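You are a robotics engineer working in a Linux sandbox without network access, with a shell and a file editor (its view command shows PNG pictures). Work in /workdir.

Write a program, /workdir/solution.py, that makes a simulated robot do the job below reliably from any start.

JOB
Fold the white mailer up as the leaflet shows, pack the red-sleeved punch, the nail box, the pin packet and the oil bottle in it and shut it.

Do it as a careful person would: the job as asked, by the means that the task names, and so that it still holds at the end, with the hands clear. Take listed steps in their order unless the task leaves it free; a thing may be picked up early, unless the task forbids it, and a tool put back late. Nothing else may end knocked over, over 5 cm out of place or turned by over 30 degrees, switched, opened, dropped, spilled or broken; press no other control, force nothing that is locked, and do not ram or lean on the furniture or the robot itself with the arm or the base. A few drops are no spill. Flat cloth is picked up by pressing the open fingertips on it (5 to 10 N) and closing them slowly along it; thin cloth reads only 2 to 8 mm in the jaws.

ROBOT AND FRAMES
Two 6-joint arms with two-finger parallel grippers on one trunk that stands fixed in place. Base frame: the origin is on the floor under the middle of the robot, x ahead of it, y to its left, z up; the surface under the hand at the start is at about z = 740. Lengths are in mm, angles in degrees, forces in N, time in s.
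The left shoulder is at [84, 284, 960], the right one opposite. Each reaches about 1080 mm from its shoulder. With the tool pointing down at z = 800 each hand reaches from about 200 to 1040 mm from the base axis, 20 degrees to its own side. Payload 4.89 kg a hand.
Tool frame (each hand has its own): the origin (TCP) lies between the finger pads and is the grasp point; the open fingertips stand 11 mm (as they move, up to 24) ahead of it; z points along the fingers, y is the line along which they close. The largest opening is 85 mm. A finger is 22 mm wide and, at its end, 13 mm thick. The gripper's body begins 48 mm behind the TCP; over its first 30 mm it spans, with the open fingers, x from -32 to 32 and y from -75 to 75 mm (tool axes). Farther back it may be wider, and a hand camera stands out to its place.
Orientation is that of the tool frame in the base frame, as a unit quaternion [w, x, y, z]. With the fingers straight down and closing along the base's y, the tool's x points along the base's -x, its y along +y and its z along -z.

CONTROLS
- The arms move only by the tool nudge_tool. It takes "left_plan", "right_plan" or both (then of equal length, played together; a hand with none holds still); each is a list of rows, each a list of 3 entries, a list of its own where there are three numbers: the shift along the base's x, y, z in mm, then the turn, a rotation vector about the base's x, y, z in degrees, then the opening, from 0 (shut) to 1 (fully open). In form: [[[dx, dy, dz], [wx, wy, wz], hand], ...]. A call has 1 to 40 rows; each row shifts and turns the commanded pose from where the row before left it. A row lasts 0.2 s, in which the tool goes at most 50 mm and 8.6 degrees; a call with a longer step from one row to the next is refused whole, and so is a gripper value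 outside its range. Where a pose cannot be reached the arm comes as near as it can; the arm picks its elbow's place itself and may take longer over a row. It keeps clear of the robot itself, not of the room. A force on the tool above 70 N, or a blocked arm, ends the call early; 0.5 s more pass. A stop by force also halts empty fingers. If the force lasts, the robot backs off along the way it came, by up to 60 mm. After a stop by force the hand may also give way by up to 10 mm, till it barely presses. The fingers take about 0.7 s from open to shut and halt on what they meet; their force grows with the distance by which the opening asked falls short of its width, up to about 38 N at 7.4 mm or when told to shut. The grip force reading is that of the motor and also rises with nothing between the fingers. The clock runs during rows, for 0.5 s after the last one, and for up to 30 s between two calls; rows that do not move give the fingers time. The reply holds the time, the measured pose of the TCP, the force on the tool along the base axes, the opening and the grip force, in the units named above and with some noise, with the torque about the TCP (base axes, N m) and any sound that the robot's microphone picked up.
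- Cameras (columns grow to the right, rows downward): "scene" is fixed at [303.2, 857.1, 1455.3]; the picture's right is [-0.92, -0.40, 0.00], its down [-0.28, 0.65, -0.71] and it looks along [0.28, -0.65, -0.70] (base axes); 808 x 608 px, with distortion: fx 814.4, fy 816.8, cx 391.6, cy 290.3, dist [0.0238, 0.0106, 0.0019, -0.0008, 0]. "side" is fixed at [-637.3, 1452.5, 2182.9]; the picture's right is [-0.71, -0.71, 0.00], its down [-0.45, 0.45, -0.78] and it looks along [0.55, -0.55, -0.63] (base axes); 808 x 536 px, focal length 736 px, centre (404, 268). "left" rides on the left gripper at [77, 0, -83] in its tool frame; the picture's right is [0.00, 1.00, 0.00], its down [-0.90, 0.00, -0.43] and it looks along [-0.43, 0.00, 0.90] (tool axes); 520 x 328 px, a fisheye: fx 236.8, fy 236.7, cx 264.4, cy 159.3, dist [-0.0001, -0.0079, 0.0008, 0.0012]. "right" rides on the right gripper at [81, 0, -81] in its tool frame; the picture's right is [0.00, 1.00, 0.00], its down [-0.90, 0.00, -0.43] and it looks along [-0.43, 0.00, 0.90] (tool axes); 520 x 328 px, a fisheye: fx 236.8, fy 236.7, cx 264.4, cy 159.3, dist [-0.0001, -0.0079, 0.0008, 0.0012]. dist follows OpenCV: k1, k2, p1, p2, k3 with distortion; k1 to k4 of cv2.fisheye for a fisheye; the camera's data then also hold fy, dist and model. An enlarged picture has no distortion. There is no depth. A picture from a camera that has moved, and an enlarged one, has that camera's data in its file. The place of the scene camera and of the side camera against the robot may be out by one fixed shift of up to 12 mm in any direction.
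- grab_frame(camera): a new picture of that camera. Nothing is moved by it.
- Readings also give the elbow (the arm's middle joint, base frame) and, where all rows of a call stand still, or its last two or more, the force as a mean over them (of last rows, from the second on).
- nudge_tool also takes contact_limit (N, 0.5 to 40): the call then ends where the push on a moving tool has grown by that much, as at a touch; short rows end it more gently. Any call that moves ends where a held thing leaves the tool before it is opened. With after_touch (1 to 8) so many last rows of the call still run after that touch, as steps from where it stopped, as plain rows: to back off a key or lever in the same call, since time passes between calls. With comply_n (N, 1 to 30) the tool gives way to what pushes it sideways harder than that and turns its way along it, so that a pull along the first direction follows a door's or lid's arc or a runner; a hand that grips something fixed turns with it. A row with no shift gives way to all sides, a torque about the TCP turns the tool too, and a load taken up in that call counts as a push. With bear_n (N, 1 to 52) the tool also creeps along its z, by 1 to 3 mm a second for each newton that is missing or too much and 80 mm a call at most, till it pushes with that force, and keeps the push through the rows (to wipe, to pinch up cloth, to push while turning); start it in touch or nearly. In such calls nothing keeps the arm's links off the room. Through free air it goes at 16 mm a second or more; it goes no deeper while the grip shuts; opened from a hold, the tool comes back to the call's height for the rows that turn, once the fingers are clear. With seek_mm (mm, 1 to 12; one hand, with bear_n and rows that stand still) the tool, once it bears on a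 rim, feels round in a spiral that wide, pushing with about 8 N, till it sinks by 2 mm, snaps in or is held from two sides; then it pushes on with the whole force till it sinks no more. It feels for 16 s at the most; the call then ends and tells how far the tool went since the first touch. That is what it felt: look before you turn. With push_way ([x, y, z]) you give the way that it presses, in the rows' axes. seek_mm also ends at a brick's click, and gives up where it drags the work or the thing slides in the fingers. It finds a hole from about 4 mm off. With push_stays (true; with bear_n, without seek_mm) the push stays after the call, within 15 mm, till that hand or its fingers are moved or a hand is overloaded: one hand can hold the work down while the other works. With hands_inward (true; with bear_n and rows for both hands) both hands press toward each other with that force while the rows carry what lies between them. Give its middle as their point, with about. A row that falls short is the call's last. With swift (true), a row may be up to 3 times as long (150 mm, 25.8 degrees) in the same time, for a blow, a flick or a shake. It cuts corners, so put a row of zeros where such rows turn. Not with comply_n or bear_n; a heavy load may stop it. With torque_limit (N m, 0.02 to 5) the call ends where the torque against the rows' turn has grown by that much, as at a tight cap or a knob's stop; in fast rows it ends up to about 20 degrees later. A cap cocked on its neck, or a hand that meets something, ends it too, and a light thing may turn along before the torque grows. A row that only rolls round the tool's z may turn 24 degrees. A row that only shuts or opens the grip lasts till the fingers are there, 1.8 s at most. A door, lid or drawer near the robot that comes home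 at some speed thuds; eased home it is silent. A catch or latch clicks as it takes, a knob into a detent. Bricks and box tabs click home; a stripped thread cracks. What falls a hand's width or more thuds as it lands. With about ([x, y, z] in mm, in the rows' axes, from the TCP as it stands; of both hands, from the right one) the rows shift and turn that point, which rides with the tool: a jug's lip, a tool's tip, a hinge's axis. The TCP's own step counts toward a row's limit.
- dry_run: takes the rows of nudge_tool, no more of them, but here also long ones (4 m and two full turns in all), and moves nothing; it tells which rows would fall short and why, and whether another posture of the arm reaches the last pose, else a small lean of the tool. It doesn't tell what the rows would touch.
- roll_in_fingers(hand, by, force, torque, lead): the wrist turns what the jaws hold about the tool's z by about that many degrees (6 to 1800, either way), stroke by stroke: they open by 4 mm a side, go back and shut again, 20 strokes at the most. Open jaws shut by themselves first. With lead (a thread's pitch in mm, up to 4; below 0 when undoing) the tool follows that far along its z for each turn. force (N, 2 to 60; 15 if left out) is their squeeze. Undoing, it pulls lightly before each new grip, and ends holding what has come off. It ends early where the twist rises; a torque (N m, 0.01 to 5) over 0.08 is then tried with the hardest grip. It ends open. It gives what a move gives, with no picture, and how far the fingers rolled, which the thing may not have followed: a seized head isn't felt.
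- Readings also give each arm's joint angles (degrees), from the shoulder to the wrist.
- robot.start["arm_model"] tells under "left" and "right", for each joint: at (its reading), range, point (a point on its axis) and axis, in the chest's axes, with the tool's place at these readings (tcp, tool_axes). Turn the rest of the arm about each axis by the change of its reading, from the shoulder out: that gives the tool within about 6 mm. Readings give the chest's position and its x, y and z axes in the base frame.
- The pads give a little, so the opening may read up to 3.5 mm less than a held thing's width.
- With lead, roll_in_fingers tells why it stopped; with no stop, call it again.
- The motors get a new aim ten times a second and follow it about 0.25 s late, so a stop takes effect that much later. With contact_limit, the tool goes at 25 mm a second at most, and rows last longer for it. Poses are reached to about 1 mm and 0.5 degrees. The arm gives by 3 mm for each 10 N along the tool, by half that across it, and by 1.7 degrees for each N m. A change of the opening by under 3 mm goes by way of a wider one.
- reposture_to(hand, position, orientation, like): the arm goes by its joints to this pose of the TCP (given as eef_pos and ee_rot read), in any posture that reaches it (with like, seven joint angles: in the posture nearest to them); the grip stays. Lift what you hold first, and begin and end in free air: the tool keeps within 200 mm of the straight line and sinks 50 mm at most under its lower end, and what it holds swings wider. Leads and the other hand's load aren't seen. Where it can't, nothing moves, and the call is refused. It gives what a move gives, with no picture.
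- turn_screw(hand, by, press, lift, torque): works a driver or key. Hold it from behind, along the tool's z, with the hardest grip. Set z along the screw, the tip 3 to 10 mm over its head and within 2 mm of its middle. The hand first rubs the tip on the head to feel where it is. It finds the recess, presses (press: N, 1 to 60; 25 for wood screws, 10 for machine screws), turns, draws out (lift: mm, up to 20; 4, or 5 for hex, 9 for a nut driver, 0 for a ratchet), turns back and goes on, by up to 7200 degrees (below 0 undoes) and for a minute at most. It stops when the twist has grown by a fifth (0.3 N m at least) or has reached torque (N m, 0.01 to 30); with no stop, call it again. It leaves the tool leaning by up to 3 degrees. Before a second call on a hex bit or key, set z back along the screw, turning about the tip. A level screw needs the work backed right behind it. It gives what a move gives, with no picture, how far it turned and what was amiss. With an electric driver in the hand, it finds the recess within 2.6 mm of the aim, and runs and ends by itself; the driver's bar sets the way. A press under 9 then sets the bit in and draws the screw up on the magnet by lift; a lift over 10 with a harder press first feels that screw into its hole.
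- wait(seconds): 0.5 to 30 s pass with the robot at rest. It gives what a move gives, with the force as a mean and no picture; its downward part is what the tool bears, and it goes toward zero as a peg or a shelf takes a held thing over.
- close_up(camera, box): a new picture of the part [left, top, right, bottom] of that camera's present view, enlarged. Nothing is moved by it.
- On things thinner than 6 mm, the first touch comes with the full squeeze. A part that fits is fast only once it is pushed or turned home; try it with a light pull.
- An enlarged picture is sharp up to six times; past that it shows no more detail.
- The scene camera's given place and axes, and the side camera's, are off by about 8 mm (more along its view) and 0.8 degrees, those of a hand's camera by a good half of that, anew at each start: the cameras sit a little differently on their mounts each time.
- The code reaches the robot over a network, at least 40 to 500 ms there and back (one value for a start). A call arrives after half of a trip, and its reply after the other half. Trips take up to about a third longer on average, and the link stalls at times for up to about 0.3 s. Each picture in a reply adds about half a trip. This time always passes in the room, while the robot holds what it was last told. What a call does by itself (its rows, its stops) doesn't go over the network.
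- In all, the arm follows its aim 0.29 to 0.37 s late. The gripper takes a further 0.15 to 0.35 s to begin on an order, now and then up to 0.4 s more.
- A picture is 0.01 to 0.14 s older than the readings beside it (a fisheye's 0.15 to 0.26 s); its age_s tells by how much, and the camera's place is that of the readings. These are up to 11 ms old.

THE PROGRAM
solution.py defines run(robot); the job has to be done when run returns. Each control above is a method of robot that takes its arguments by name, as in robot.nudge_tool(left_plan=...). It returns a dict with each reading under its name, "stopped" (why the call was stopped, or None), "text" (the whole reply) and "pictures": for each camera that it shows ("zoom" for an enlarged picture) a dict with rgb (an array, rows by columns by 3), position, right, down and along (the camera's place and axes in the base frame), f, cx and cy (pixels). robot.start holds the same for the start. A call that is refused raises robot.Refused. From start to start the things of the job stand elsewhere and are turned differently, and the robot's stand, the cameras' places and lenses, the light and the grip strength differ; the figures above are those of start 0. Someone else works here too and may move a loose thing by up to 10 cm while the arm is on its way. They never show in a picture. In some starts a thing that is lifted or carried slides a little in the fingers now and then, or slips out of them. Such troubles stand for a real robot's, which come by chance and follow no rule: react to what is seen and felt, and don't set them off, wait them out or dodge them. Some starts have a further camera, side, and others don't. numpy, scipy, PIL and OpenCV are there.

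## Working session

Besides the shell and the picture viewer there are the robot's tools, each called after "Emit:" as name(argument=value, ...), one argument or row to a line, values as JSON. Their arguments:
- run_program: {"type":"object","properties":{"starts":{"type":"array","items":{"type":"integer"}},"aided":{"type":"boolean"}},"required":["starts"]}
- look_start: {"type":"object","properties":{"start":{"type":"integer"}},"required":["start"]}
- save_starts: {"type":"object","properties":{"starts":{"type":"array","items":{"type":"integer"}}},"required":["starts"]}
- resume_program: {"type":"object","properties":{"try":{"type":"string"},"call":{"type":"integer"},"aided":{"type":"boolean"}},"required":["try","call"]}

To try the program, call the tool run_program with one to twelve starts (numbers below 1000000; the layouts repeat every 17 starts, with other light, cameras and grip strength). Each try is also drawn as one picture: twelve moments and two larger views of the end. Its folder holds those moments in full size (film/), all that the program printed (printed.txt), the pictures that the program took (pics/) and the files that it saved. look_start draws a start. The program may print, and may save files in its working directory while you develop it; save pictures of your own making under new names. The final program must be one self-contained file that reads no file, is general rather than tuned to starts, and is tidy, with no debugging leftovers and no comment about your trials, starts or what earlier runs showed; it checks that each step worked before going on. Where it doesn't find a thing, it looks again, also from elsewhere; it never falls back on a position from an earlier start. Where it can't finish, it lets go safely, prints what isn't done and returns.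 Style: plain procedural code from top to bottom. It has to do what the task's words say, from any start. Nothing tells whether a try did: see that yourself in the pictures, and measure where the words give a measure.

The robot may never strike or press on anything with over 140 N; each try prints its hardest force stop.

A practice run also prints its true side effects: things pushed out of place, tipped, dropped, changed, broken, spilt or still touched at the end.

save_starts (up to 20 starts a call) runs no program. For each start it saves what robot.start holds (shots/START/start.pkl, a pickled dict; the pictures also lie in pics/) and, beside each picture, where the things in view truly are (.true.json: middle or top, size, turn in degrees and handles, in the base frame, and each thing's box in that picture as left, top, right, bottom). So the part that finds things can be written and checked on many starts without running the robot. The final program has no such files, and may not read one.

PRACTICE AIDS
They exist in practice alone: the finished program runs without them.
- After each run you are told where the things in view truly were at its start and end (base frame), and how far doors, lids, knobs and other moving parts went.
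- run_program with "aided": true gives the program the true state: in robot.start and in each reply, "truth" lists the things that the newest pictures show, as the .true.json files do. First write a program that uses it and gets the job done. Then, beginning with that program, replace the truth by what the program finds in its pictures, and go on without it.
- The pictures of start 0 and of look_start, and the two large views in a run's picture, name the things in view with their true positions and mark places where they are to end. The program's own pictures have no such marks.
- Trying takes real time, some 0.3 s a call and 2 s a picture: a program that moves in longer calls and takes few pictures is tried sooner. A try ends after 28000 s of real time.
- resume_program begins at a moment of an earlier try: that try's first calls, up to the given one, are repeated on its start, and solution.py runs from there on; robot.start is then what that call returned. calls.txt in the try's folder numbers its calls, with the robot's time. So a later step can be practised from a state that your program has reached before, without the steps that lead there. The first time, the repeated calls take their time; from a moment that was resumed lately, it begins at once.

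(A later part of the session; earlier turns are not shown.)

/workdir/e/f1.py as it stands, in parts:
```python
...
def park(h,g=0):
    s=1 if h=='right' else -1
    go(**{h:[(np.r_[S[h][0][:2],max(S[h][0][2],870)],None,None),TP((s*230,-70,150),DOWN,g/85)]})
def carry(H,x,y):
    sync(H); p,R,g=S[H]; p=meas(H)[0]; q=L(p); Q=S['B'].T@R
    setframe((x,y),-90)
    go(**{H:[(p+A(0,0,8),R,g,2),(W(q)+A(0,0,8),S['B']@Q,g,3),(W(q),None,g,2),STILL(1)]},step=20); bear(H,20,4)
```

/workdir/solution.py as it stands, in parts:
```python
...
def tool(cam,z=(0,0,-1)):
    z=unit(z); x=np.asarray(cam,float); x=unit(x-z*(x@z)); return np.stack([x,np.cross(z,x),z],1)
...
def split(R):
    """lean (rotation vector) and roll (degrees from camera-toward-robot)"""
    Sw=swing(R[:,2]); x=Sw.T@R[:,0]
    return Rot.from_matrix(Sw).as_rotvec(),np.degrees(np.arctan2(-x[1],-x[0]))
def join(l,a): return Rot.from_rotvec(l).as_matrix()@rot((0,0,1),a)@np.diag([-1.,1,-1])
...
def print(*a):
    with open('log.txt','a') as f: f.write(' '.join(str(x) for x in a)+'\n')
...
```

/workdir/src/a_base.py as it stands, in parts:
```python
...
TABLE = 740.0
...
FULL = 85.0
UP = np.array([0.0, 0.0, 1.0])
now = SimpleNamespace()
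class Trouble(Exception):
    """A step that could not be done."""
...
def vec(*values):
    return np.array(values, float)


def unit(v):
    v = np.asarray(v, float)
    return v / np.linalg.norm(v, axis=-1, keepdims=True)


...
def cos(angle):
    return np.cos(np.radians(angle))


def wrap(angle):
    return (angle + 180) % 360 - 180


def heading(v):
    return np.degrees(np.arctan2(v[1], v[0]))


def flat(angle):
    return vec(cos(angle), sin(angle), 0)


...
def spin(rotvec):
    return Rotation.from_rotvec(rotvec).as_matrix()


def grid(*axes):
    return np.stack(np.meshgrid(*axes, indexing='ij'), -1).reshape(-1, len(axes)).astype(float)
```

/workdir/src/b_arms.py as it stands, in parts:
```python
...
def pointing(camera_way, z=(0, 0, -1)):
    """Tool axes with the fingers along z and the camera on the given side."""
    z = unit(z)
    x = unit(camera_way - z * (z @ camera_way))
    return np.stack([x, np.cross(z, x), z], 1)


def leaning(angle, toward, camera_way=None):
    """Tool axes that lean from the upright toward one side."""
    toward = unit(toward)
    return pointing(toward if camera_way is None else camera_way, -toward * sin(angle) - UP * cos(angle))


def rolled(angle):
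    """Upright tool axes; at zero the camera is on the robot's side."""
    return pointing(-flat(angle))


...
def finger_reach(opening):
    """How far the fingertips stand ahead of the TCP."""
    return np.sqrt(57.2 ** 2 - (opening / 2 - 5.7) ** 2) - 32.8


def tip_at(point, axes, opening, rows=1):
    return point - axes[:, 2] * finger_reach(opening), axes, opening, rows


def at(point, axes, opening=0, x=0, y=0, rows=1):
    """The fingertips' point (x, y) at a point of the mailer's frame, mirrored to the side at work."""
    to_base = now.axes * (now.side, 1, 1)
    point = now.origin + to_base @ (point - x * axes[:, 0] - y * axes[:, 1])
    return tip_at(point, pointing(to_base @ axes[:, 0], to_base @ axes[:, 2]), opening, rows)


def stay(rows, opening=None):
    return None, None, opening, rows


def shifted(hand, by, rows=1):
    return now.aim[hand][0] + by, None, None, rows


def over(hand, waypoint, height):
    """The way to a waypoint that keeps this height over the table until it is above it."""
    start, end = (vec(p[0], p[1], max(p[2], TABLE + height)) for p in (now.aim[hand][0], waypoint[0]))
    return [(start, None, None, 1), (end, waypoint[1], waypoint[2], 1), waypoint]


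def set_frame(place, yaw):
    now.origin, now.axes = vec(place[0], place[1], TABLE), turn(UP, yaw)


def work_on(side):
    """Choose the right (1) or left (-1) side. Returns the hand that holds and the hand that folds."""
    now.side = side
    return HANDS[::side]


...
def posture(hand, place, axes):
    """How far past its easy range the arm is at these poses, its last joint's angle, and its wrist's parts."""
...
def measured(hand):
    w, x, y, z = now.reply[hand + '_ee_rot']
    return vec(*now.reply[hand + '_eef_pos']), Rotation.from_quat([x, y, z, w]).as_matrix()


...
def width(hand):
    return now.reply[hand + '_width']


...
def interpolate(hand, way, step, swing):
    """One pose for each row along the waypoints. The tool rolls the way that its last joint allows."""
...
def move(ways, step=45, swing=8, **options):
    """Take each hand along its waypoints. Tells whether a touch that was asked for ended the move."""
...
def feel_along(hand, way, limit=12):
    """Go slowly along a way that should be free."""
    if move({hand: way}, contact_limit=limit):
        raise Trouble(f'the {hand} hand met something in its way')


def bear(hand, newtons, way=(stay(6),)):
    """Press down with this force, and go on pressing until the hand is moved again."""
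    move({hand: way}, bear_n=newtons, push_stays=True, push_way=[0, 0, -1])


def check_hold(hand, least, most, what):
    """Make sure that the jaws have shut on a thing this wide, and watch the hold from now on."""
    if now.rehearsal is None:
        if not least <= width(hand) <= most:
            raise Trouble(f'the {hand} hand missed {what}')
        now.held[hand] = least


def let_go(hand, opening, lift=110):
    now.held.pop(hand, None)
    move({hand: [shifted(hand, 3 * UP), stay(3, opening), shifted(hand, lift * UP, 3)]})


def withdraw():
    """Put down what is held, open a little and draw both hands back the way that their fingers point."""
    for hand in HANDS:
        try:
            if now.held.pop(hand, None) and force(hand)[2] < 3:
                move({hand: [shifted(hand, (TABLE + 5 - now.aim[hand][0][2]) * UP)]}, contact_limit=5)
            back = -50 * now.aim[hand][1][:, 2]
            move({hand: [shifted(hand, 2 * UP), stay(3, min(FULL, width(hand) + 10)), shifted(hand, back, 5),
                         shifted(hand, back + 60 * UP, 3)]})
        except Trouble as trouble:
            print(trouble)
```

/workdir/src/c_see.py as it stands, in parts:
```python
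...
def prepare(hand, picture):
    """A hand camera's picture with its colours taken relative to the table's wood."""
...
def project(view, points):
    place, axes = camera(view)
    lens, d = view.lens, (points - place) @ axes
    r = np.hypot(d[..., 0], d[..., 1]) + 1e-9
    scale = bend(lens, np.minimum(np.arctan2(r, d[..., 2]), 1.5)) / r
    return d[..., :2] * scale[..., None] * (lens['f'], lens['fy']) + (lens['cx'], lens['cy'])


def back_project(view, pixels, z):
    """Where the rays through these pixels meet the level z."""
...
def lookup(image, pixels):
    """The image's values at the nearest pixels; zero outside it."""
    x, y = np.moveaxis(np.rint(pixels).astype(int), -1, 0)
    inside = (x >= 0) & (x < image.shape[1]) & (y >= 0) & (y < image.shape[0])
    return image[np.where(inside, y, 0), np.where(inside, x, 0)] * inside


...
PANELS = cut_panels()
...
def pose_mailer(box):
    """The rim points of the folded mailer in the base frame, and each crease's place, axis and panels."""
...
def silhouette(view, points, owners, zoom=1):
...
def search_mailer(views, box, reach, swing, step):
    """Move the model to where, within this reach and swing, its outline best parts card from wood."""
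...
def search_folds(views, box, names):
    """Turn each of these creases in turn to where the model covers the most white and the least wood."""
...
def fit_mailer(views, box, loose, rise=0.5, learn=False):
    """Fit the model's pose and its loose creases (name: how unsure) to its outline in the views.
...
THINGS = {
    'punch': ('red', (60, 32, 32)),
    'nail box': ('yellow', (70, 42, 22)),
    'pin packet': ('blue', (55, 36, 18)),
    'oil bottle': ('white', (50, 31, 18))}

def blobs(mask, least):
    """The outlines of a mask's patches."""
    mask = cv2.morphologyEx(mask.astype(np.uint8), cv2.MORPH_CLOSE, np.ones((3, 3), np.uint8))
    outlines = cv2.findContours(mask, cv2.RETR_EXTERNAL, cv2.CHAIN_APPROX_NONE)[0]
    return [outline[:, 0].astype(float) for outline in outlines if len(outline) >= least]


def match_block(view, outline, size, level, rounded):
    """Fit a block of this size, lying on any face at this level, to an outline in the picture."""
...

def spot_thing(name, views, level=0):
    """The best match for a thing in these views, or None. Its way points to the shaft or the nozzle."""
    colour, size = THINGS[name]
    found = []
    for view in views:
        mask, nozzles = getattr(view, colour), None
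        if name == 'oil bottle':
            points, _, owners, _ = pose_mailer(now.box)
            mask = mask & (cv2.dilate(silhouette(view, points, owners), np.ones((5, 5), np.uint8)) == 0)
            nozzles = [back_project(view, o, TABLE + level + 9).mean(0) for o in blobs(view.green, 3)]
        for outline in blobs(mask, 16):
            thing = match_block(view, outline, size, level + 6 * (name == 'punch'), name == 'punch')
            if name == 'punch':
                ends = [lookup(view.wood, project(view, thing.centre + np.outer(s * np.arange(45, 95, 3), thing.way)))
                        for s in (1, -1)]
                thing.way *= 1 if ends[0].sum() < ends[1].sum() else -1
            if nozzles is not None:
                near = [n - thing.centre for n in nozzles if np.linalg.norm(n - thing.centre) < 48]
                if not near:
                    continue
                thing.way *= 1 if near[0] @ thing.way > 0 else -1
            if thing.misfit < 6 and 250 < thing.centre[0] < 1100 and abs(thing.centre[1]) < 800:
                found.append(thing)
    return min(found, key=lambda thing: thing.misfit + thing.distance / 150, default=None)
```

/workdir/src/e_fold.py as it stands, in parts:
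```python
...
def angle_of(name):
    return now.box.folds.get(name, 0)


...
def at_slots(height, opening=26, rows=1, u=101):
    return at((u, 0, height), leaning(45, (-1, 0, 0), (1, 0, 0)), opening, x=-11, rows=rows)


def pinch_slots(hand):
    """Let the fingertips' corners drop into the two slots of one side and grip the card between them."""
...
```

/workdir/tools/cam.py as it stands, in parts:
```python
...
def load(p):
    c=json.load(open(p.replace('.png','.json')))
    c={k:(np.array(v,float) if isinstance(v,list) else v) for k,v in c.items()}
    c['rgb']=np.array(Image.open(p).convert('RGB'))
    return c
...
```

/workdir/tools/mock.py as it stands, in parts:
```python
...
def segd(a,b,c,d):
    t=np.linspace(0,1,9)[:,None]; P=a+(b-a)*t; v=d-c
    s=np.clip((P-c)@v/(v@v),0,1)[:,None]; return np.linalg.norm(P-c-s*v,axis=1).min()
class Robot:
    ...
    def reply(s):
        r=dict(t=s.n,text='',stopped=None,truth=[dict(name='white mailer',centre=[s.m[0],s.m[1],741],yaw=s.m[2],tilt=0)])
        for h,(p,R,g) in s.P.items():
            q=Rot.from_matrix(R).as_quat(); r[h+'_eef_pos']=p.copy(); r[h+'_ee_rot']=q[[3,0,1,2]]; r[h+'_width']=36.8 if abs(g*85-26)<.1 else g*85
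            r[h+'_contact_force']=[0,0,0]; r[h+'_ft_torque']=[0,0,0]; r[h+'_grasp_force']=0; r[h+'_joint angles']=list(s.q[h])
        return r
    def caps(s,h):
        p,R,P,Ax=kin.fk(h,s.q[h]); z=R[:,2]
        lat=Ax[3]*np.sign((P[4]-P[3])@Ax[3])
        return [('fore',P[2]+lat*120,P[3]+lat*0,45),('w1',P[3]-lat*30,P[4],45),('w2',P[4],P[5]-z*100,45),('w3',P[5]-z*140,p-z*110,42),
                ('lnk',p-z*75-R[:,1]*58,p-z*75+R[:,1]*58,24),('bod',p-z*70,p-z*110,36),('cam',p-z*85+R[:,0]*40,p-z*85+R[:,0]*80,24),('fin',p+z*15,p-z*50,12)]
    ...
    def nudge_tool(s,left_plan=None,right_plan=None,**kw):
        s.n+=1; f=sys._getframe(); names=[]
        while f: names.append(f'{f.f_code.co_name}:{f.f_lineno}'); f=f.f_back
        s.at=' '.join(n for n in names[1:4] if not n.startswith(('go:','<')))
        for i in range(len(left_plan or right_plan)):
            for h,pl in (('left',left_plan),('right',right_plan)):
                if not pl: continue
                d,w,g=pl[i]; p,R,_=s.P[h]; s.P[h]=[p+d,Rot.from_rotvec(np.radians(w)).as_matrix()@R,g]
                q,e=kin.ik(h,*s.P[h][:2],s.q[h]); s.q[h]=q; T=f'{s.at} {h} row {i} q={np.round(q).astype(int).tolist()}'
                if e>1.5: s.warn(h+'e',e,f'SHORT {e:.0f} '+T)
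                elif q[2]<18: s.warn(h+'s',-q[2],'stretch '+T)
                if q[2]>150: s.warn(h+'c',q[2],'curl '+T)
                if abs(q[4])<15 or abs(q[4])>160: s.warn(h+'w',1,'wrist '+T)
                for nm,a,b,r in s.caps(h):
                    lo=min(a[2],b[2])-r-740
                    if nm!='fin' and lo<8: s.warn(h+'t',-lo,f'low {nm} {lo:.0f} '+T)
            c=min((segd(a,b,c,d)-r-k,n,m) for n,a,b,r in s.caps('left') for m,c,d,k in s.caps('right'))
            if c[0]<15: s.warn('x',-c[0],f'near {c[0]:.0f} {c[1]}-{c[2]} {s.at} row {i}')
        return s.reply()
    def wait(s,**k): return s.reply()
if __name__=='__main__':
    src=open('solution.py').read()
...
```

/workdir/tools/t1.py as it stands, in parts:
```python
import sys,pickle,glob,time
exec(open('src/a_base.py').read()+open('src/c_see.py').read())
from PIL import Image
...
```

```bash
cd /workdir; python3 - <<'EOF'
s=open('src/b_arms.py').read()
s=s.replace('''def check_hold(hand''','''def press_at(hand, waypoint, newtons):
    """Come down gently on what lies at the waypoint and press on it."""
    if move({hand: [waypoint]}, contact_limit=5) and now.aim[hand][0][2] > waypoint[0][2] + 10:
        raise Trouble(f'the {hand} hand met something too high up')
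    bear(hand, newtons)


def check_hold(hand''')
s=s.replace('''def withdraw():''','''def park(hand):
    move({hand: over(hand, (vec(430, 500 if hand == 'left' else -500, 1060), rolled(0), FULL, 1), 320)})


def withdraw():''')
open('src/b_arms.py','w').write(s)
s=open('src/c_see.py').read()
a=s.index('def spot_thing')
s=s[:a]+'''def spot_thing(name, views, near=None):
    """The best match for a thing on the table in these views, or None. Its way points to the shaft or the nozzle."""
    colour, size = THINGS[name]
    found = []
    for view in views:
        mask, nozzles = getattr(view, colour), None
        if name == 'oil bottle':
            points, _, owners, _ = pose_mailer(now.box)
            mask = mask & (cv2.dilate(silhouette(view, points, owners), np.ones((5, 5), np.uint8)) == 0)
            nozzles = [back_project(view, outline, TABLE + 9).mean(0) for outline in blobs(view.green, 3)]
        for outline in blobs(mask, 16):
            thing = match_block(view, outline, size, 6 * (name == 'punch'), name == 'punch')
            if name == 'punch':
                ends = [lookup(view.wood, project(view, thing.centre + np.outer(s * np.arange(45, 95, 3), thing.way)))
                        for s in (1, -1)]
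                thing.way *= 1 if ends[0].sum() < ends[1].sum() else -1
            if nozzles is not None:
                own = [n - thing.centre for n in nozzles if np.linalg.norm(n - thing.centre) < 48]
                if not own:
                    continue
                thing.way *= 1 if own[0] @ thing.way > 0 else -1
            if thing.misfit < 6 and (near is None or np.linalg.norm(thing.centre - near) < 160):
                found.append(thing)
    for thing in found:
        thing.witnesses = sum(np.linalg.norm(other.centre - thing.centre) < 9 for other in found)
    return min((thing for thing in found if near is not None or thing.witnesses > 1), default=None,
               key=lambda thing: thing.misfit + thing.distance / 150 - thing.witnesses)


'''
open('src/c_see.py','w').write(s)
EOF
cat > src/d_look.py <<'EOF'
# ---------------------------------------------------------------- looking
# A station is the place of the TCP and the roll of the upright tool.

STATIONS = ({'left': (500, 200, 1120, 0), 'right': (500, -200, 1120, 0)},
            {'left': (450, 480, 1100, 0), 'right': (680, -150, 1100, 0)},
            {'left': (640, 300, 1130, 0), 'right': (470, -420, 1100, 0)})


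def go_to(stations):
    ways = {}
    for hand, (x, y, z, roll) in stations.items():
        foot = vec(60, 420 if hand == 'left' else -420, z)
        out = vec(x, y, z) - foot
        place = foot + out * min(1, 740 / np.linalg.norm(out))
        ways[hand] = over(hand, (place, rolled(roll), FULL, 1), 300) + [stay(3)]
    move(ways)


def snap(hand):
    return prepare(hand, now.robot.grab_frame(camera=hand)['pictures'][hand])


def look(stations):
    go_to(stations)
    return [snap(hand) for hand in stations]


def beside_mailer(roll=0):
    x, y, _ = now.origin + (45 * now.axes[:, 1] if angle_of('back') < 20 else 0) - (40 * cos(roll), 0, 0)
    return {'left': (x, y + 190, 1045, -roll), 'right': (x, y - 190, 1045, roll)}


def find_blank():
    for stations in STATIONS:
        views = look(stations)
        now.box = SimpleNamespace(origin=vec(640, 0, TABLE), axes=np.eye(3), folds={})
        search_mailer(views[1:], now.box, 300, 180, 15)
        search_mailer(views, now.box, 18, 6, 6)
        if fit_mailer(views, now.box, {}, rise=6)[0] > 0.4:
            now.origin, now.axes = now.box.origin, now.box.axes
            return
    raise Trouble('the mailer was not found')


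def calibrate():
    """Learn how the hand cameras sit on their mounts from the flat blank, seen with the tools rolled three ways."""
    box = now.box
    for _ in range(5):
        x, y, _ = now.origin + 45 * now.axes[:, 1]
        views = [view for roll, z in ((-80, 1060), (80, 1060), (0, 1130))
                 for view in look({'left': (x, y + 140, z, roll), 'right': (x, y - 140, z, roll)})]
        box.origin, box.axes = now.origin, now.axes
        search_mailer(views[-2:], box, 120, 24, 12)
        search_mailer(views[-2:], box, 12, 4, 4)
        share, _ = fit_mailer(views, box, {'back': 1, 'lid': 1, 'tuck': 1}, rise=4, learn=True)
        now.origin, now.axes = box.origin, box.axes
        if share > 0.85:
            now.calibrated = True
            return views
    raise Trouble('the blank was not seen clearly')


def look_at_mailer(worked=()):
    """Fit the mailer's model to new pictures. The creases just worked on may stand at any angle."""
    box = now.box
    box.origin, box.axes = now.origin, now.axes
    for roll, reach, swing, step in ((0, 12, 4, 4), (70, 42, 12, 6), (0, 135, 36, 9)):
        views = look(beside_mailer(roll))
        search_mailer(views, box, reach, swing, step)
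        search_folds(views, box, list(worked))
        share, unsure = fit_mailer(views, box, {name: 8 if name in worked else 2 for name in list(PANELS)[1:]})
        if share > 0.7 and unsure < 1.5:
            set_frame(box.origin, heading(box.axes[:, 0]))
            return views
    raise Trouble('the mailer was not seen clearly')


def find_thing(name, views):
    """Find a thing in these views, or else in more of them."""
    for stations in STATIONS + STATIONS[:1]:
        thing = spot_thing(name, views)
        if thing:
            return thing
        views = views + look(stations)
    raise Trouble(f'the {name} was not found')


EOF
cat > src/f_pack.py <<'EOF'
# ---------------------------------------------------------------- picking and packing

SPOTS = {'punch': (0, -24), 'nail box': (-32, 21), 'pin packet': (26, 26), 'oil bottle': (39, 21)}


def grip_point(name, thing):
    """Where the fingertips go: on the punch at the inner end of its sleeve, on the others at the middle."""
    x, y, _ = thing.centre + 17 * (name == 'punch') * thing.way
    return vec(x, y, TABLE + (15 if name == 'punch' else 8))


def best_grip(hand, name, lean, field):
    thing = now.things[name]
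    poses = [tip_at(grip_point(name, thing), leaning(lean, s * thing.way), thing.size[1] + 24) for s in (1, -1)]
    costs = [pose_cost(hand, field, *pose[:3]) + abs(posture(hand, *pose[:2])[1]) / 100 for pose in poses]
    return poses[np.argmin(costs)][1], min(costs)


def pick(hand, name, lean):
    """Look at a thing from just above it and grip it. Tells whether its way points to the camera's side."""
    for _ in range(4):
        before = now.things[name]
        axes = best_grip(hand, name, lean, obstacles(without=name))[0]
        hover = tip_at(grip_point(name, before) + 130 * UP, pointing(axes[:, 0]), FULL)
        move({hand: over(hand, hover, 320) + [stay(3)]})
        thing = now.things[name] = spot_thing(name, [snap(hand)], before.centre) or find_thing(name, [])
        if np.linalg.norm(thing.centre - before.centre) < 20 and abs(thing.way @ before.way) > cos(15):
            break
    else:
        raise Trouble(f'the {name} was not seen clearly')
    forward = np.sign(thing.way @ axes[:, 0])
    point, axes, across = grip_point(name, thing), leaning(lean, forward * thing.way), thing.size[1]
    move({hand: [tip_at(point + (thing.size[2] + 12) * UP, axes, across + 24, 3)]})
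    feel_along(hand, [tip_at(point, axes, across + 24)], 8)
    move({hand: [tip_at(point, axes, across - 2, 3), stay(3, 0), stay(1)]})
    check_hold(hand, across - 7, across + 4, f'the {name}')
    return forward


def carry_thing(hand, name, goal):
    """Carry what is held to a pose, at that pose's height and by the freest of a few ways."""
    (start, _, _), (end, axes, _, _), field = now.aim[hand], goal, obstacles(without=name)
    lift = [shifted(hand, 15 * UP, 2), (vec(*start[:2], end[2]), None, 0, 2)]
    ways = [lift + [(vec(x, y, end[2]), turned, 0, 1), (end, axes, 0, 1)]
            for x in (start[0], end[0], 480, 560) for y in (start[1], end[1]) for turned in (None, axes)]

    def cost(way):
        poses = interpolate(hand, way, 35, 8)
        return path_cost(pose_cost(hand, field, *map(np.array, zip(*poses)))) + len(poses) / 20

    move({hand: min(ways, key=cost)}, step=35)


def set_down(hand, way, opening):
    """Lower what is held along a way until it touches, and open the fingers there."""
    move({hand: [(place, axes, 0, rows) for place, axes, _, rows in way]}, contact_limit=6)
    now.held.clear()
    move({hand: [shifted(hand, UP), stay(4, opening), shifted(hand, 30 * UP, 3)]})


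def shift_thing(name, centre, way):
    pick('left', name, 0)
    thing, field = now.things[name], obstacles(without=name)
    point, across = vec(*centre[:2], TABLE + 8), thing.size[1]
    axes = min((pointing(way), pointing(-way)), key=lambda axes: abs(posture('left', point, axes)[1])
               + 100 * pose_cost('left', field, *tip_at(point, axes, across + 24)[:3]))
    carry_thing('left', name, tip_at(point + 40 * UP, axes, across))
    move({'left': [tip_at(point + 12 * UP, axes, across)[:2] + (0, 2)]})
    set_down('left', [tip_at(point, axes, across)], across + 16)
    thing.centre, thing.way = vec(*centre[:2], thing.centre[2]), way


def in_tray(name, forward, z, du=0, rows=1):
    """The pose that holds a thing at this height over its place in the tray."""
    work_on(1)
    axes = pointing((1, 0, 0)) if name == 'punch' else leaning(18, (0, -1, 0))
    off_middle = -10 * forward * (name in ('punch', 'oil bottle')) * unit(axes[:, 0] * (1, 1, 0))
    return at(vec(*SPOTS[name], z) + (du, 0, 0) + off_middle, axes, now.things[name].size[1])[:2] + (0, rows)


def put_in(hand, name, forward):
    """Lower a thing into the tray. The pin packet is slid along to make room for the bottle."""
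    slide = [in_tray(name, forward, 12.5, -40)] if name == 'pin packet' else []
    move({hand: [in_tray(name, forward, 100, 250 if hand == 'right' else -250), in_tray(name, forward, 100)]}, step=35)
    set_down(hand, [in_tray(name, forward, 18 if name == 'punch' else 12.5)] + slide, now.things[name].size[1] + 7)
    if name == 'punch':
        move({hand: [at((-10 * forward, v, z), leaning(lean, (0, -1, 0), (1, 0, 0)), rows=rows) for v, z, lean, rows in
                     ((-24, 60, 0, 1), (-15, 60, 12, 3), (22, 55, 25, 2), (22, 18, 25, 3), (-4, 17, 12, 8),
                      (-4, 17, 12, 2), (5, 18, 15, 2), (0, 130, 15, 2))]})
    else:
        move({hand: [shifted(hand, 90 * UP, 2)]})
    move({hand: [at((190 if hand == 'right' else -190, -40, 180), now.axes.T @ now.aim[hand][1], 40)]})


def is_in_tray(name, views):
    """Whether the thing's colour, for the white bottle that of its nozzle, shows between the tray's walls."""
    points = grid(np.arange(-98, 99, 2), np.arange(-56, 57, 2), [15]) @ now.axes.T + now.origin
    colour, least = ('green', 5) if name == 'oil bottle' else (THINGS[name][0], 80)
    return max(lookup(getattr(view, colour), project(view, points)).sum() for view in views) >= least


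def pack(name):
    hand = 'right' if name == 'punch' else 'left'
    for _ in range(5):
        try:
            forward = pick(hand, name, 0 if name == 'punch' else 18)
            carry_thing(hand, name, in_tray(name, forward, 100, 250 if hand == 'right' else -250))
            put_in(hand, name, forward)
        except Trouble as trouble:
            print(f'Packing the {name}: {trouble}')
            withdraw()
        if is_in_tray(name, look_at_mailer()):
            del now.things[name]
            return
    raise Trouble(f'the {name} could not be packed')


EOF
cat > src/h_plan.py <<'EOF'
# ---------------------------------------------------------------- room on the table

CELL = 5
CELLS = grid(np.arange(100, 1200, CELL), np.arange(-850, 950, CELL), [TABLE]).reshape(220, -1, 3)
LEVELS = np.array([8, 24, 42, 60] + list(range(80, 301, 20)), np.float32)


def cells(points):
    index = np.rint((points[..., :2] - CELLS[0, 0, :2]) / CELL).astype(np.int32)
    return np.clip(index[..., 0], 0, CELLS.shape[0] - 1), np.clip(index[..., 1], 0, CELLS.shape[1] - 1)


def distance_from(mask):
    return cv2.distanceTransform((mask == 0).astype(np.uint8), cv2.DIST_L2, 5).clip(0, 400) * CELL


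def raised(heights, points, height):
    """A height map with a block of this height standing over the points."""
    block = np.zeros_like(heights)
    cv2.fillConvexPoly(block, cv2.convexHull(np.stack(cells(points)[::-1], -1)), float(height))
    return np.maximum(heights, block)


def footprint(name, thing):
    """Points over a thing's footprint; the punch's takes in its shaft and its rest."""
    length, across, ahead = (176, 54, 27) if name == 'punch' else (*thing.size[:2], 0)
    if name == 'oil bottle':
        length, ahead = 72, 10
    local = grid(np.linspace(-length / 2, length / 2, 5) + ahead, (-across / 2, across / 2))
    return thing.centre + local @ np.stack([thing.way, np.cross(UP, thing.way)])


def with_things(heights, without=None):
    for name, thing in now.things.items():
        if name != without:
            heights = raised(heights, footprint(name, thing), thing.size[2] + 6 * (name == 'punch'))
    return heights


def with_mailer(heights, box):
    points, _, owners, _ = pose_mailer(box)
    for name in PANELS:
        heights = raised(heights, points[owners == name], points[owners == name, 2].max() - TABLE)
    return heights


def map_table(views):
    """Whatever is not wood, mailer or thing is an obstacle; white ones rise backward like the leaflet."""
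    def seen(colour):
        return np.any([lookup(getattr(view, colour), project(view, CELLS)) for view in views], 0)

    wood = cv2.morphologyEx(seen('wood').astype(np.uint8), cv2.MORPH_OPEN, np.ones((3, 3), np.uint8))
    _, labels, stats, _ = cv2.connectedComponentsWithStats(wood)
    empty = np.zeros(wood.shape, np.float32)
    table = raised(empty, CELLS[labels == 1 + stats[1:, cv2.CC_STAT_AREA].argmax()], 1)
    now.inland = distance_from(table == 0)
    known = distance_from(with_mailer(with_things(empty), now.box)) < 12
    taken = np.maximum.accumulate(now.inland > 15, 0) & (wood == 0) & ~known
    taken = cv2.morphologyEx(taken.astype(np.uint8), cv2.MORPH_OPEN, np.ones((3, 3), np.uint8))
    depth = np.cumsum(taken, 0)
    depth -= np.maximum.accumulate(depth * (taken == 0), 0)
    now.fixed = (np.clip(1.5 * CELL * depth, np.where(distance_from(seen('card')) < 25, 20, 85), 280) * taken).astype(np.float32)


def field_of(heights):
    """For each level, how far each cell is from what stands that high."""
    return np.stack([distance_from(heights > low) for low in [0, *LEVELS[:-1]]], -1)


def obstacles(without=None):
    return field_of(with_mailer(with_things(now.fixed, without), now.box))


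def gap(field, points):
    return np.hypot(field[cells(points)], np.maximum(points[..., 2:].astype(np.float32) - TABLE - LEVELS, 0)).min(-1)


def hand_balls(hand, place, axes, opening):
    """The middles and radii of balls that cover the hand and the wrist, and the arm's strain."""
    opening = np.asarray(opening, float)
    half, reach = opening / 2, finger_reach(opening)
    parts = [(0, s * y, z, r) for s in (1, -1) for y, z, r in ((half + 5, reach - 10, 11), (half + 16, reach - 50, 16), (56, -72, 23))]
    parts += [(0, 0, -75, 34), (0, 0, -140, 45), (78, 0, -88, 28)]
    local = np.stack([np.stack(np.broadcast_arrays(*part, opening), -1) for part in parts], -2)
    strain, _, wrist = posture(hand, place, axes)
    middles = place[..., None, :] + local[..., :3] @ np.swapaxes(axes, -1, -2)
    return np.concatenate([middles, wrist], -2), np.array([part[3] for part in parts] + [58] * 3), strain


def pose_cost(hand, field, place, axes, opening, margin=20):
    """How far the hand comes within the margin of an obstacle, or the arm is past its easy range."""
    middles, radii, strain = hand_balls(hand, place, axes, opening)
    return np.maximum((margin + radii - gap(field, middles)).max(-1), strain)


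def path_cost(costs):
    return costs.max(-1) + 3 * costs.mean(-1)


def rehearse(steps, place, folds):
    """The poses of each hand and the mailer's points in these steps at this place. Nothing moves."""
    kept = dict(now.aim), now.box, now.origin, now.axes
    set_frame(place, -90)
    now.box = SimpleNamespace(origin=now.origin, axes=now.axes, folds=dict(folds))
    now.rehearsal, points = {hand: [] for hand in HANDS}, []
    go_to(beside_mailer())
    now.rehearsal = {hand: [] for hand in HANDS}
    for step, arguments, _ in steps:
        points.append(pose_mailer(now.box)[0][::3])
        step(*arguments)
        go_to(beside_mailer())
    result = SimpleNamespace(hands={hand: [np.array(part) for part in zip(*poses[::2])] for hand, poses in now.rehearsal.items()},
                             mailer=np.unique(np.vstack(points), axis=0), box=now.box)
    (now.aim, now.box, now.origin, now.axes), now.rehearsal = kept, None
    return result


def choose_place(steps, folds, wish):
    """The place nearest to the wished one at which these steps keep clear of what must not be moved."""
    trial = rehearse(steps, wish, folds)
    field = field_of(raised(now.fixed, footprint('punch', now.things['punch']), 38))

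    def cost(shift):
        floor = trial.box.origin + shift + grid((-60, 60), (-110, 110), [0])
        return (sum(path_cost(pose_cost(hand, field, place + shift, axes, opening, 25))
                    for hand, (place, axes, opening) in trial.hands.items())
                + path_cost(np.maximum(25 - gap(field, trial.mailer + shift), 0))
                + 3 * max(0, 15 - now.inland[cells(floor)].min()) + np.linalg.norm(shift * (2, 1, 0)) / 40)

    best = np.zeros(3)
    for step, count in ((30, 8), (10, 2)):
        best = min(best + step * grid(range(-2, 3), range(-count, count + 1), [0]), key=cost)
    return wish + best[:2]


def clear_the_way(trials):
    """Move aside each small thing that lies where the work will go on, or where it would be hard to pick up."""
    busy = np.zeros(now.fixed.shape, np.uint8)
    for trial in trials:
        balls = [hand_balls(hand, *poses)[:2] for hand, poses in trial.hands.items()] + [(trial.mailer, 8)]
        for middles, radii in balls:
            radii = np.broadcast_to(radii, middles.shape[:-1])
            low = middles[..., 2] - radii < TABLE + 36
            for x, y, radius in zip(*cells(middles[low]), radii[low]):
                cv2.circle(busy, (int(y), int(x)), int(np.ceil(radius / CELL)), 1, -1)
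    room = distance_from(busy)
    for name in sorted(list(THINGS)[1:], key=lambda name: -now.things[name].centre[1]):
        for _ in range(3):
            thing, here = now.things[name], obstacles(without=name)
            later = field_of(with_mailer(with_things(now.fixed, name), trials[-1].box))
            others = np.array([other.centre for other in now.things.values() if other is not thing])

            def cost(centres, way, spare):
                points = footprint(name, SimpleNamespace(centre=centres[:, None], way=way, size=thing.size))
                tips = centres * (1, 1, 0) + (TABLE + 8) * UP
                grips = [pose_cost('left', later, *tip_at(tips, leaning(18, s * way), thing.size[1] + 24)[:3], spare) for s in (1, -1)]
                return np.maximum(spare - room[cells(points)].min(-1), 0) + np.minimum(*grips), points

            if cost(thing.centre[None], thing.way, 8)[0][0] < 1:
                break
            centres, options = grid(range(400, 820, 15), range(0, 720, 15), [thing.centre[2]]), []
            for way in map(flat, range(0, 180, 30)):
                costs, points = cost(centres, way, 30)
                apart = np.linalg.norm(centres[:, None] - others, axis=-1).min(-1)
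                costs += (np.maximum(25 - here[cells(points)][..., 0].min(-1), 0) + np.maximum(100 - apart, 0)
                          + 3 * np.maximum(25 - now.inland[cells(points)].min(-1), 0)
                          + np.linalg.norm(centres - thing.centre, axis=-1) / 100)
                options.append((costs.min(), centres[costs.argmin()], way))
            try:
                shift_thing(name, *min(options, key=lambda option: option[0])[1:])
                break
            except Trouble as trouble:
                print(f'Moving the {name} aside: {trouble}')
                withdraw()
        else:
            raise Trouble(f'the {name} could not be moved aside')


def move_blank(routes, height):
    """Carry the blank at this height along the cheapest route, with the hand and the slots that suit it best.

    A route is an extra cost and the poses (x, y, yaw) that the blank passes through.
    """
    field, options = field_of(with_things(now.fixed)), []
    blank = pose_mailer(SimpleNamespace(origin=0.6 * height * UP, axes=np.eye(3), folds={}))[0][::8]
    grips = {}
    for side in (1, -1):
        work_on(side)
        place, axes, _, _ = at_slots(height)
        grips[side] = now.axes.T @ (place - now.origin), now.axes.T @ axes
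    for extra, poses in routes:
        poses = np.array([(*now.origin[:2], heading(now.axes[:, 0])), *poses])
        path = np.vstack([np.linspace(a, b, int(np.linalg.norm((b - a) / (25, 25, 6))) + 2) for a, b in zip(poses, poses[1:])])
        turns = spin(np.outer(np.radians(path[:, 2]), UP))
        origins = path * (1, 1, 0) + TABLE * UP
        extra += path_cost(np.maximum(30 - gap(field, origins[:, None] + blank @ turns.swapaxes(1, 2)), 0).max(-1)) + len(path) / 10
        options += [(extra + 2 * path_cost(pose_cost(hand, field, origins + turns @ place, turns @ axes, 36)), hand, side, path)
                    for hand in HANDS for side, (place, axes) in grips.items()]
    _, hand, side, path = min(options, key=lambda option: option[0])
    park(HANDS[hand == 'left'])
    work_on(side)
    pinch_slots(hand)
    way = [at_slots(height, rows=6)]
    for x, y, yaw in path:
        set_frame((x, y), yaw)
        way.append(at_slots(height))
    move({hand: way + [stay(2), at_slots(12, rows=6), at_slots(5, rows=2)]}, step=25, swing=6.5)
    let_go(hand, 48, 60)


def free_blank():
    """Slide the blank out from anything that it lies against, so that it can be lifted."""
    if distance_from(now.fixed)[cells(pose_mailer(now.box)[0])].min() > 25:
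        return False
    move_blank([(0, [(*(now.origin + 110 * flat(way))[:2], heading(now.axes[:, 0]))]) for way in range(0, 360, 15)], 9)
    return True


def bring_blank(place):
    """Bring the blank to its place with the front wall toward the robot; if it lies far out, in two goes."""
    yaw = heading(now.axes[:, 0])
    turned = yaw + wrap(-90 - yaw)
    vias = [now.origin[:2], place, *grid(range(420, 701, 70), range(-200, 151, 70))]
    routes = [(0, [(*via, yaw), (*via, goal), (*place, goal)]) for via in vias for goal in (turned - 360, turned, turned + 360)
              if abs(goal - yaw) < 330]
    move_blank(routes + [(60, [(*via, yaw)]) for via in grid((560, 620), (-100, -30, 40))], 75)


EOF
cat > src/i_run.py <<'EOF'
# ---------------------------------------------------------------- the job
# A step comes with its arguments and the least angles at which it must leave its creases.

FIRST_FOLDS = (
    (start_walls, (), {'front': 20, 'back': 20}),
    (stand_walls, (), {'front': 78, 'back': 78}),
    (fold_ears, (1,), {'right front ear': 45, 'right back ear': 45}),
    (fold_ears, (-1,), {'left front ear': 45, 'left back ear': 45}),
    (raise_side, (-1,), {'left outer': 28}),
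    (roll_side, (-1,), {'left outer': 80, 'left top': 60, 'left inner': 60}))
LAST_SIDE = (
    (raise_side, (1,), {'right outer': 28}),
    (roll_side, (1,), {'right outer': 80, 'right top': 60, 'right inner': 60}))
SHUTTING = (
    (fold_wings, (), {'lid': 22, 'left wing': 70, 'right wing': 70}),
    (shut_lid, (), {'lid': 80, 'tuck': 70}))


def work_through(steps):
    """Do each step and look at what it did; try again where it fell short."""
    for step, arguments, least in steps:
        for _ in range(3):
            try:
                step(*arguments)
            except Trouble as trouble:
                print(f'{step.__name__}: {trouble}')
                withdraw()
            look_at_mailer(least)
            short = [name for name, angle in least.items() if angle_of(name) < angle]
            if not short:
                break
        else:
            raise Trouble(f'not folded far enough: {", ".join(short)}')


def take_to(place, carry):
    """Carry the mailer until it is seen at its place."""
    for _ in range(6):
        if np.linalg.norm(now.origin[:2] - place) < 15 and abs(wrap(heading(now.axes[:, 0]) + 90)) < 5:
            return
        try:
            carry(place)
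        except Trouble as trouble:
            print(f'Carrying the mailer: {trouble}')
            withdraw()
        look_at_mailer()
    raise Trouble('the mailer could not be brought to its place')


def survey():
    views = calibrate() + look(STATIONS[0]) + look(STATIONS[1])
    now.things = {name: find_thing(name, views) for name in THINGS}
    map_table(views)


def make_room():
    """Choose where to fold the first side, where the last and where to pack, and clear these places."""
    first = choose_place(FIRST_FOLDS, {}, vec(570, -20))
    trials = [rehearse(FIRST_FOLDS, first, {})]
    second = choose_place(LAST_SIDE, trials[0].box.folds, first)
    trials.append(rehearse(((carry_tray, (second,), {}),) + LAST_SIDE, first, trials[0].box.folds))
    packing = tuple((put_in, (HANDS[name == 'punch'], name, 1), {}) for name in THINGS) + SHUTTING
    third = choose_place(packing, trials[1].box.folds, vec(590, min(second[1], 30)))
    trials.append(rehearse(((carry_tray, (third,), {}),) + packing, second, trials[1].box.folds))
    trials[2].box.folds = trials[1].box.folds
    trials[2].box.origin = vec(*third, TABLE)
    clear_the_way(trials)
    return first, second, third


def run(robot):
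    vars(now).update(robot=robot, reply=robot.start, held={}, clicks=0, rehearsal=None, wood={}, calibrated=False,
                     mount={hand: np.zeros(6) for hand in HANDS}, side=1, things={})
    now.aim = {hand: (*measured(hand), min(FULL, width(hand))) for hand in HANDS}
    undone = ['folding the mailer', *(f'packing the {name}' for name in THINGS), 'shutting the lid']
    try:
        find_blank()
        survey()
        for _ in range(2):
            if not free_blank():
                break
            survey()
        first, second, third = make_room()
        look_at_mailer()
        take_to(first, bring_blank)
        calibrate()
        set_frame(now.origin, heading(now.axes[:, 0]))
        work_through(FIRST_FOLDS)
        take_to(second, carry_tray)
        work_through(LAST_SIDE)
        undone.pop(0)
        take_to(third, carry_tray)
        for name in THINGS:
            pack(name)
            undone.pop(0)
        work_through(SHUTTING)
        print('The mailer is folded, packed and shut.')
    except Trouble as trouble:
        withdraw()
        print(f'Stopped because {trouble}. Not done: {", ".join(undone)}.')
EOF
cat > mk2 <<'EOF'
#!/bin/bash
cd /workdir; cat src/[a-i]_*.py "$@" > solution.py; python3 -m py_compile solution.py; wc -l solution.py
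EOF
chmod +x mk2; tail -c 60 src/a_base.py | od -c | tail -3; ./mk2; python3 -m pyflakes solution.py 2>&1 | head; python3 - <<'EOF'
import pickle
d=pickle.load(open('/workdir/runs/049_start12/survey.pkl','rb'))
print([ (t['name'],t.get('now')) for t in d['D'][1]['truth']]); print(d['D'][1]['truth'][2])
EOF
```

```text
0000040       l   e   n   (   a   x   e   s   )   )   .   a   s   t   y
0000060   p   e   (   f   l   o   a   t   )  \n  \n  \n
0000074
1465 solution.py
python3.13: No module named pyflakes
[('white mailer', None), ('red-sleeved punch', None), ('white mailer inside', None), ('nail box', None), ('pin packet', None), ('oil bottle', None), ('white mailer right lid wing', 0.0), ('white mailer right back ear', 0.0), ('white mailer lid', -0.0), ('white mailer back wall', -0.0), ('white mailer tuck flap', -0.0), ('white mailer right outer wall', -0.0), ('white mailer right wall top', 0.0), ('white mailer right inner wall', 0.0), ('white mailer right front ear', -0.0)]
{'name': 'white mailer inside', 'top': [704.0, -142.0, 743.0], 'size': [172.0, 91.0], 'yaw': 145.0}
```

```bash
cd /workdir; cat > tools/mock2.py <<'EOF'
"""mock2.py [-k] layouts... : runs solution.py's planning with true places and an IK-only robot"""
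import sys,os,re,time,numpy as np
sys.path.insert(0,os.path.dirname(__file__)); import kin
from mock import segd, Robot as Base
from scipy.spatial.transform import Rotation as Rot
np.set_printoptions(suppress=True,linewidth=200)
def layouts():
    L={}
    for l in open('/workdir/v/layouts.txt'):
        if l[0]!=' ': cur=L[int(l.split()[0])]={}; continue
        m=re.match(r'\s+([a-z -]+) (\[.*?\]) (\[.*?\]) (\S+)',l)
        if m: cur[m[1]]=(np.array(eval(m[2])),float(m[4]))
    for k,v in {4:(840,400),8:(880,400),9:(900,450)}.items(): L[k].setdefault('leaflet',(np.array([*v,873.]),-90))
    return L
IK='-k' in sys.argv
class Robot(Base):
    def nudge_tool(s,left_plan=None,right_plan=None,**kw):
        G=s.G; s.n+=1; f=sys._getframe(); names=[]
        while f: names.append(f.f_code.co_name); f=f.f_back
        at='<'.join(n for n in names[2:5] if not n.startswith('<')); n=len(left_plan or right_plan); s.t+=n*.2+.9; P={h:[] for h in s.q}
        for i in range(n):
            for h,pl in (('left',left_plan),('right',right_plan)):
                if not pl: continue
                d,w,g=pl[i]; assert np.linalg.norm(d)<=50 and np.linalg.norm(w)<=8.6
                if 'contact_limit' in kw: s.t+=max(0,np.linalg.norm(d)/25-.2)
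                p,R,_=s.P[h]; s.P[h]=[p+d,Rot.from_rotvec(np.radians(w)).as_matrix()@R,g]; P[h].append((*s.P[h][:2],g*85))
                if not IK: continue
                q,e=kin.ik(h,*s.P[h][:2],s.q[h]); s.q[h]=q; T=f'{h} q={np.round(q).astype(int).tolist()}'
                if e>1.5: s.warn((at,h,'SHORT'),e,T)
                elif q[2]<18: s.warn((at,h,'stretch'),-q[2],T)
                if q[2]>152: s.warn((at,h,'curl'),q[2],T)
                if abs(q[4])<12 or abs(q[4])>165: s.warn((at,h,'wrist'),1,T)
                s.err=max(s.err,abs(G['wrap'](abs(G['posture'](h,*s.P[h][:2])[1])-abs(q[5]))) if e<1.5 else 0)
            if IK and i%2==0:
                c=min((segd(a,b,c,d)-r-k,n,m) for n,a,b,r in s.caps('left') for m,c,d,k in s.caps('right'))
                if c[0]<10: s.warn((at,'near'),-c[0],f'{c[1]}-{c[2]}')
        now=G['now']
        if hasattr(now,'fixed'):
            skip=[x for x in now.things if any(k in at for k in ('pick','thing','set_down','put_in','pack'))]
            H=G['with_things'](now.fixed) if not skip else now.fixed
            key=H.sum()
            if key!=s.key: s.key,s.field=key,G['field_of'](H)
            for h in P:
                if P[h]:
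                    m,r,st=G['hand_balls'](h,*map(np.array,zip(*P[h]))); c=(r-G['gap'](s.field,m)); i=np.unravel_index(c.argmax(),c.shape)
                    if c.max()>-8: s.warn((at,h,'room'),c.max(),f'ball {i[1]} {np.round(m[i])}')
                    if st.max()>5: s.warn((at,h,'strain'),st.max(),'')
        return s.reply()
    def warn(s,k,v,txt):
        if k not in s.w or v>s.w[k][0]: s.w[k]=(v,txt)
def trial(k,lay):
    G={}; exec(open('/workdir/solution.py').read().split('# DEV')[0],G); now=G['now']; NS=G['SimpleNamespace']; flat=G['flat']; out=[]
    r=Robot(0,0); r.G=G; r.t=0; r.key=None; r.err=0
    def find_blank():
        c,y=lay['white mailer']; G['set_frame'](c,y); now.box=NS(origin=now.origin,axes=now.axes,folds={}); G['go_to'](G['STATIONS'][0])
    def survey():
        now.box.origin,now.box.axes=now.origin,now.axes
        for n,(_,size) in G['THINGS'].items():
            c,y=lay[n if n!='punch' else 'red-sleeved punch']; now.things[n]=NS(centre=c-flat(y)*{'punch':27,'oil bottle':10}.get(n,0),way=flat(y),size=size)
        C=G['CELLS']; c,y=lay['leaflet']; d=C-c; a=d@flat(y); b=d@flat(y+90)+96
        now.fixed=(np.clip(1.5*b,20,280)*((abs(a)<210)&(b>0))+85*((C[...,1]>640)&(C[...,0]>470))).clip(0,280).astype(np.float32)
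        edge=min(430,min(v[0][0] for v in lay.values())-25); now.inland=G['distance_from'](C[...,0]<edge)
    def look_at_mailer(worked=()):
        now.box.origin,now.box.axes=now.origin,now.axes; G['go_to'](G['beside_mailer']()); r.t+=2
    def wrapf(name,fmt):
        f=G[name]
        def g(*a):
            t=time.time(); v=f(*a)
            if now.rehearsal is None: out.append(fmt(a,v))
            return v
        G[name]=g
    G.update(find_blank=find_blank,survey=survey,look_at_mailer=look_at_mailer,calibrate=lambda:None,snap=lambda h:None,spot_thing=lambda n,v,near=None:now.things[n],check_hold=lambda *a:None,is_in_tray=lambda *a:True,print=lambda *a:out.append(str(a[0])[:60]))
    wrapf('choose_place',lambda a,v:str(np.round(v).astype(int).tolist())); wrapf('shift_thing',lambda a,v:f'{a[0][:3]}->{a[1][:2].astype(int).tolist()}')
    wrapf('pinch_slots',lambda a,v:f'{a[0][0]}{now.side:+d}@{np.round(now.origin[:2]).astype(int).tolist()}')
    t=time.time(); G['run'](r); print(k,' '.join(out),f'| {r.n} calls {r.t:.0f}s cpu {time.time()-t:.0f} rollerr {r.err:.0f}')
    for key,v in r.w.items(): print('    ',*key,f'{v[0]:.0f}',v[1])
if __name__=='__main__':
    L=layouts()
    for k in [int(a) for a in sys.argv[1:] if a!='-k'] or L: trial(k,L[k])
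EOF
python3 tools/mock2.py -k 13
```

```text
13 [550, 90] [530, 160] [590, 30] pin->[775, 300] oil->[760, 405] l+1@[678, -26] l+1@[550, 90] The mailer is folded, packed and shut. | 203 calls 724s cpu 12 rollerr 0
     feel_along<pick<shift_thing left room -7 ball 2 [905. 270. 840.]
     pick<shift_thing<g left room -7 ball 2 [905. 270. 841.]
     carry_thing<shift_thing<g left room -7 ball 2 [905. 270. 851.]
     go_to<look_at_mailer<work_through right strain 22 
     go_to<look_at_mailer<work_through right stretch -4 right q=[12, 65, 4, 36, 69, 1]
```

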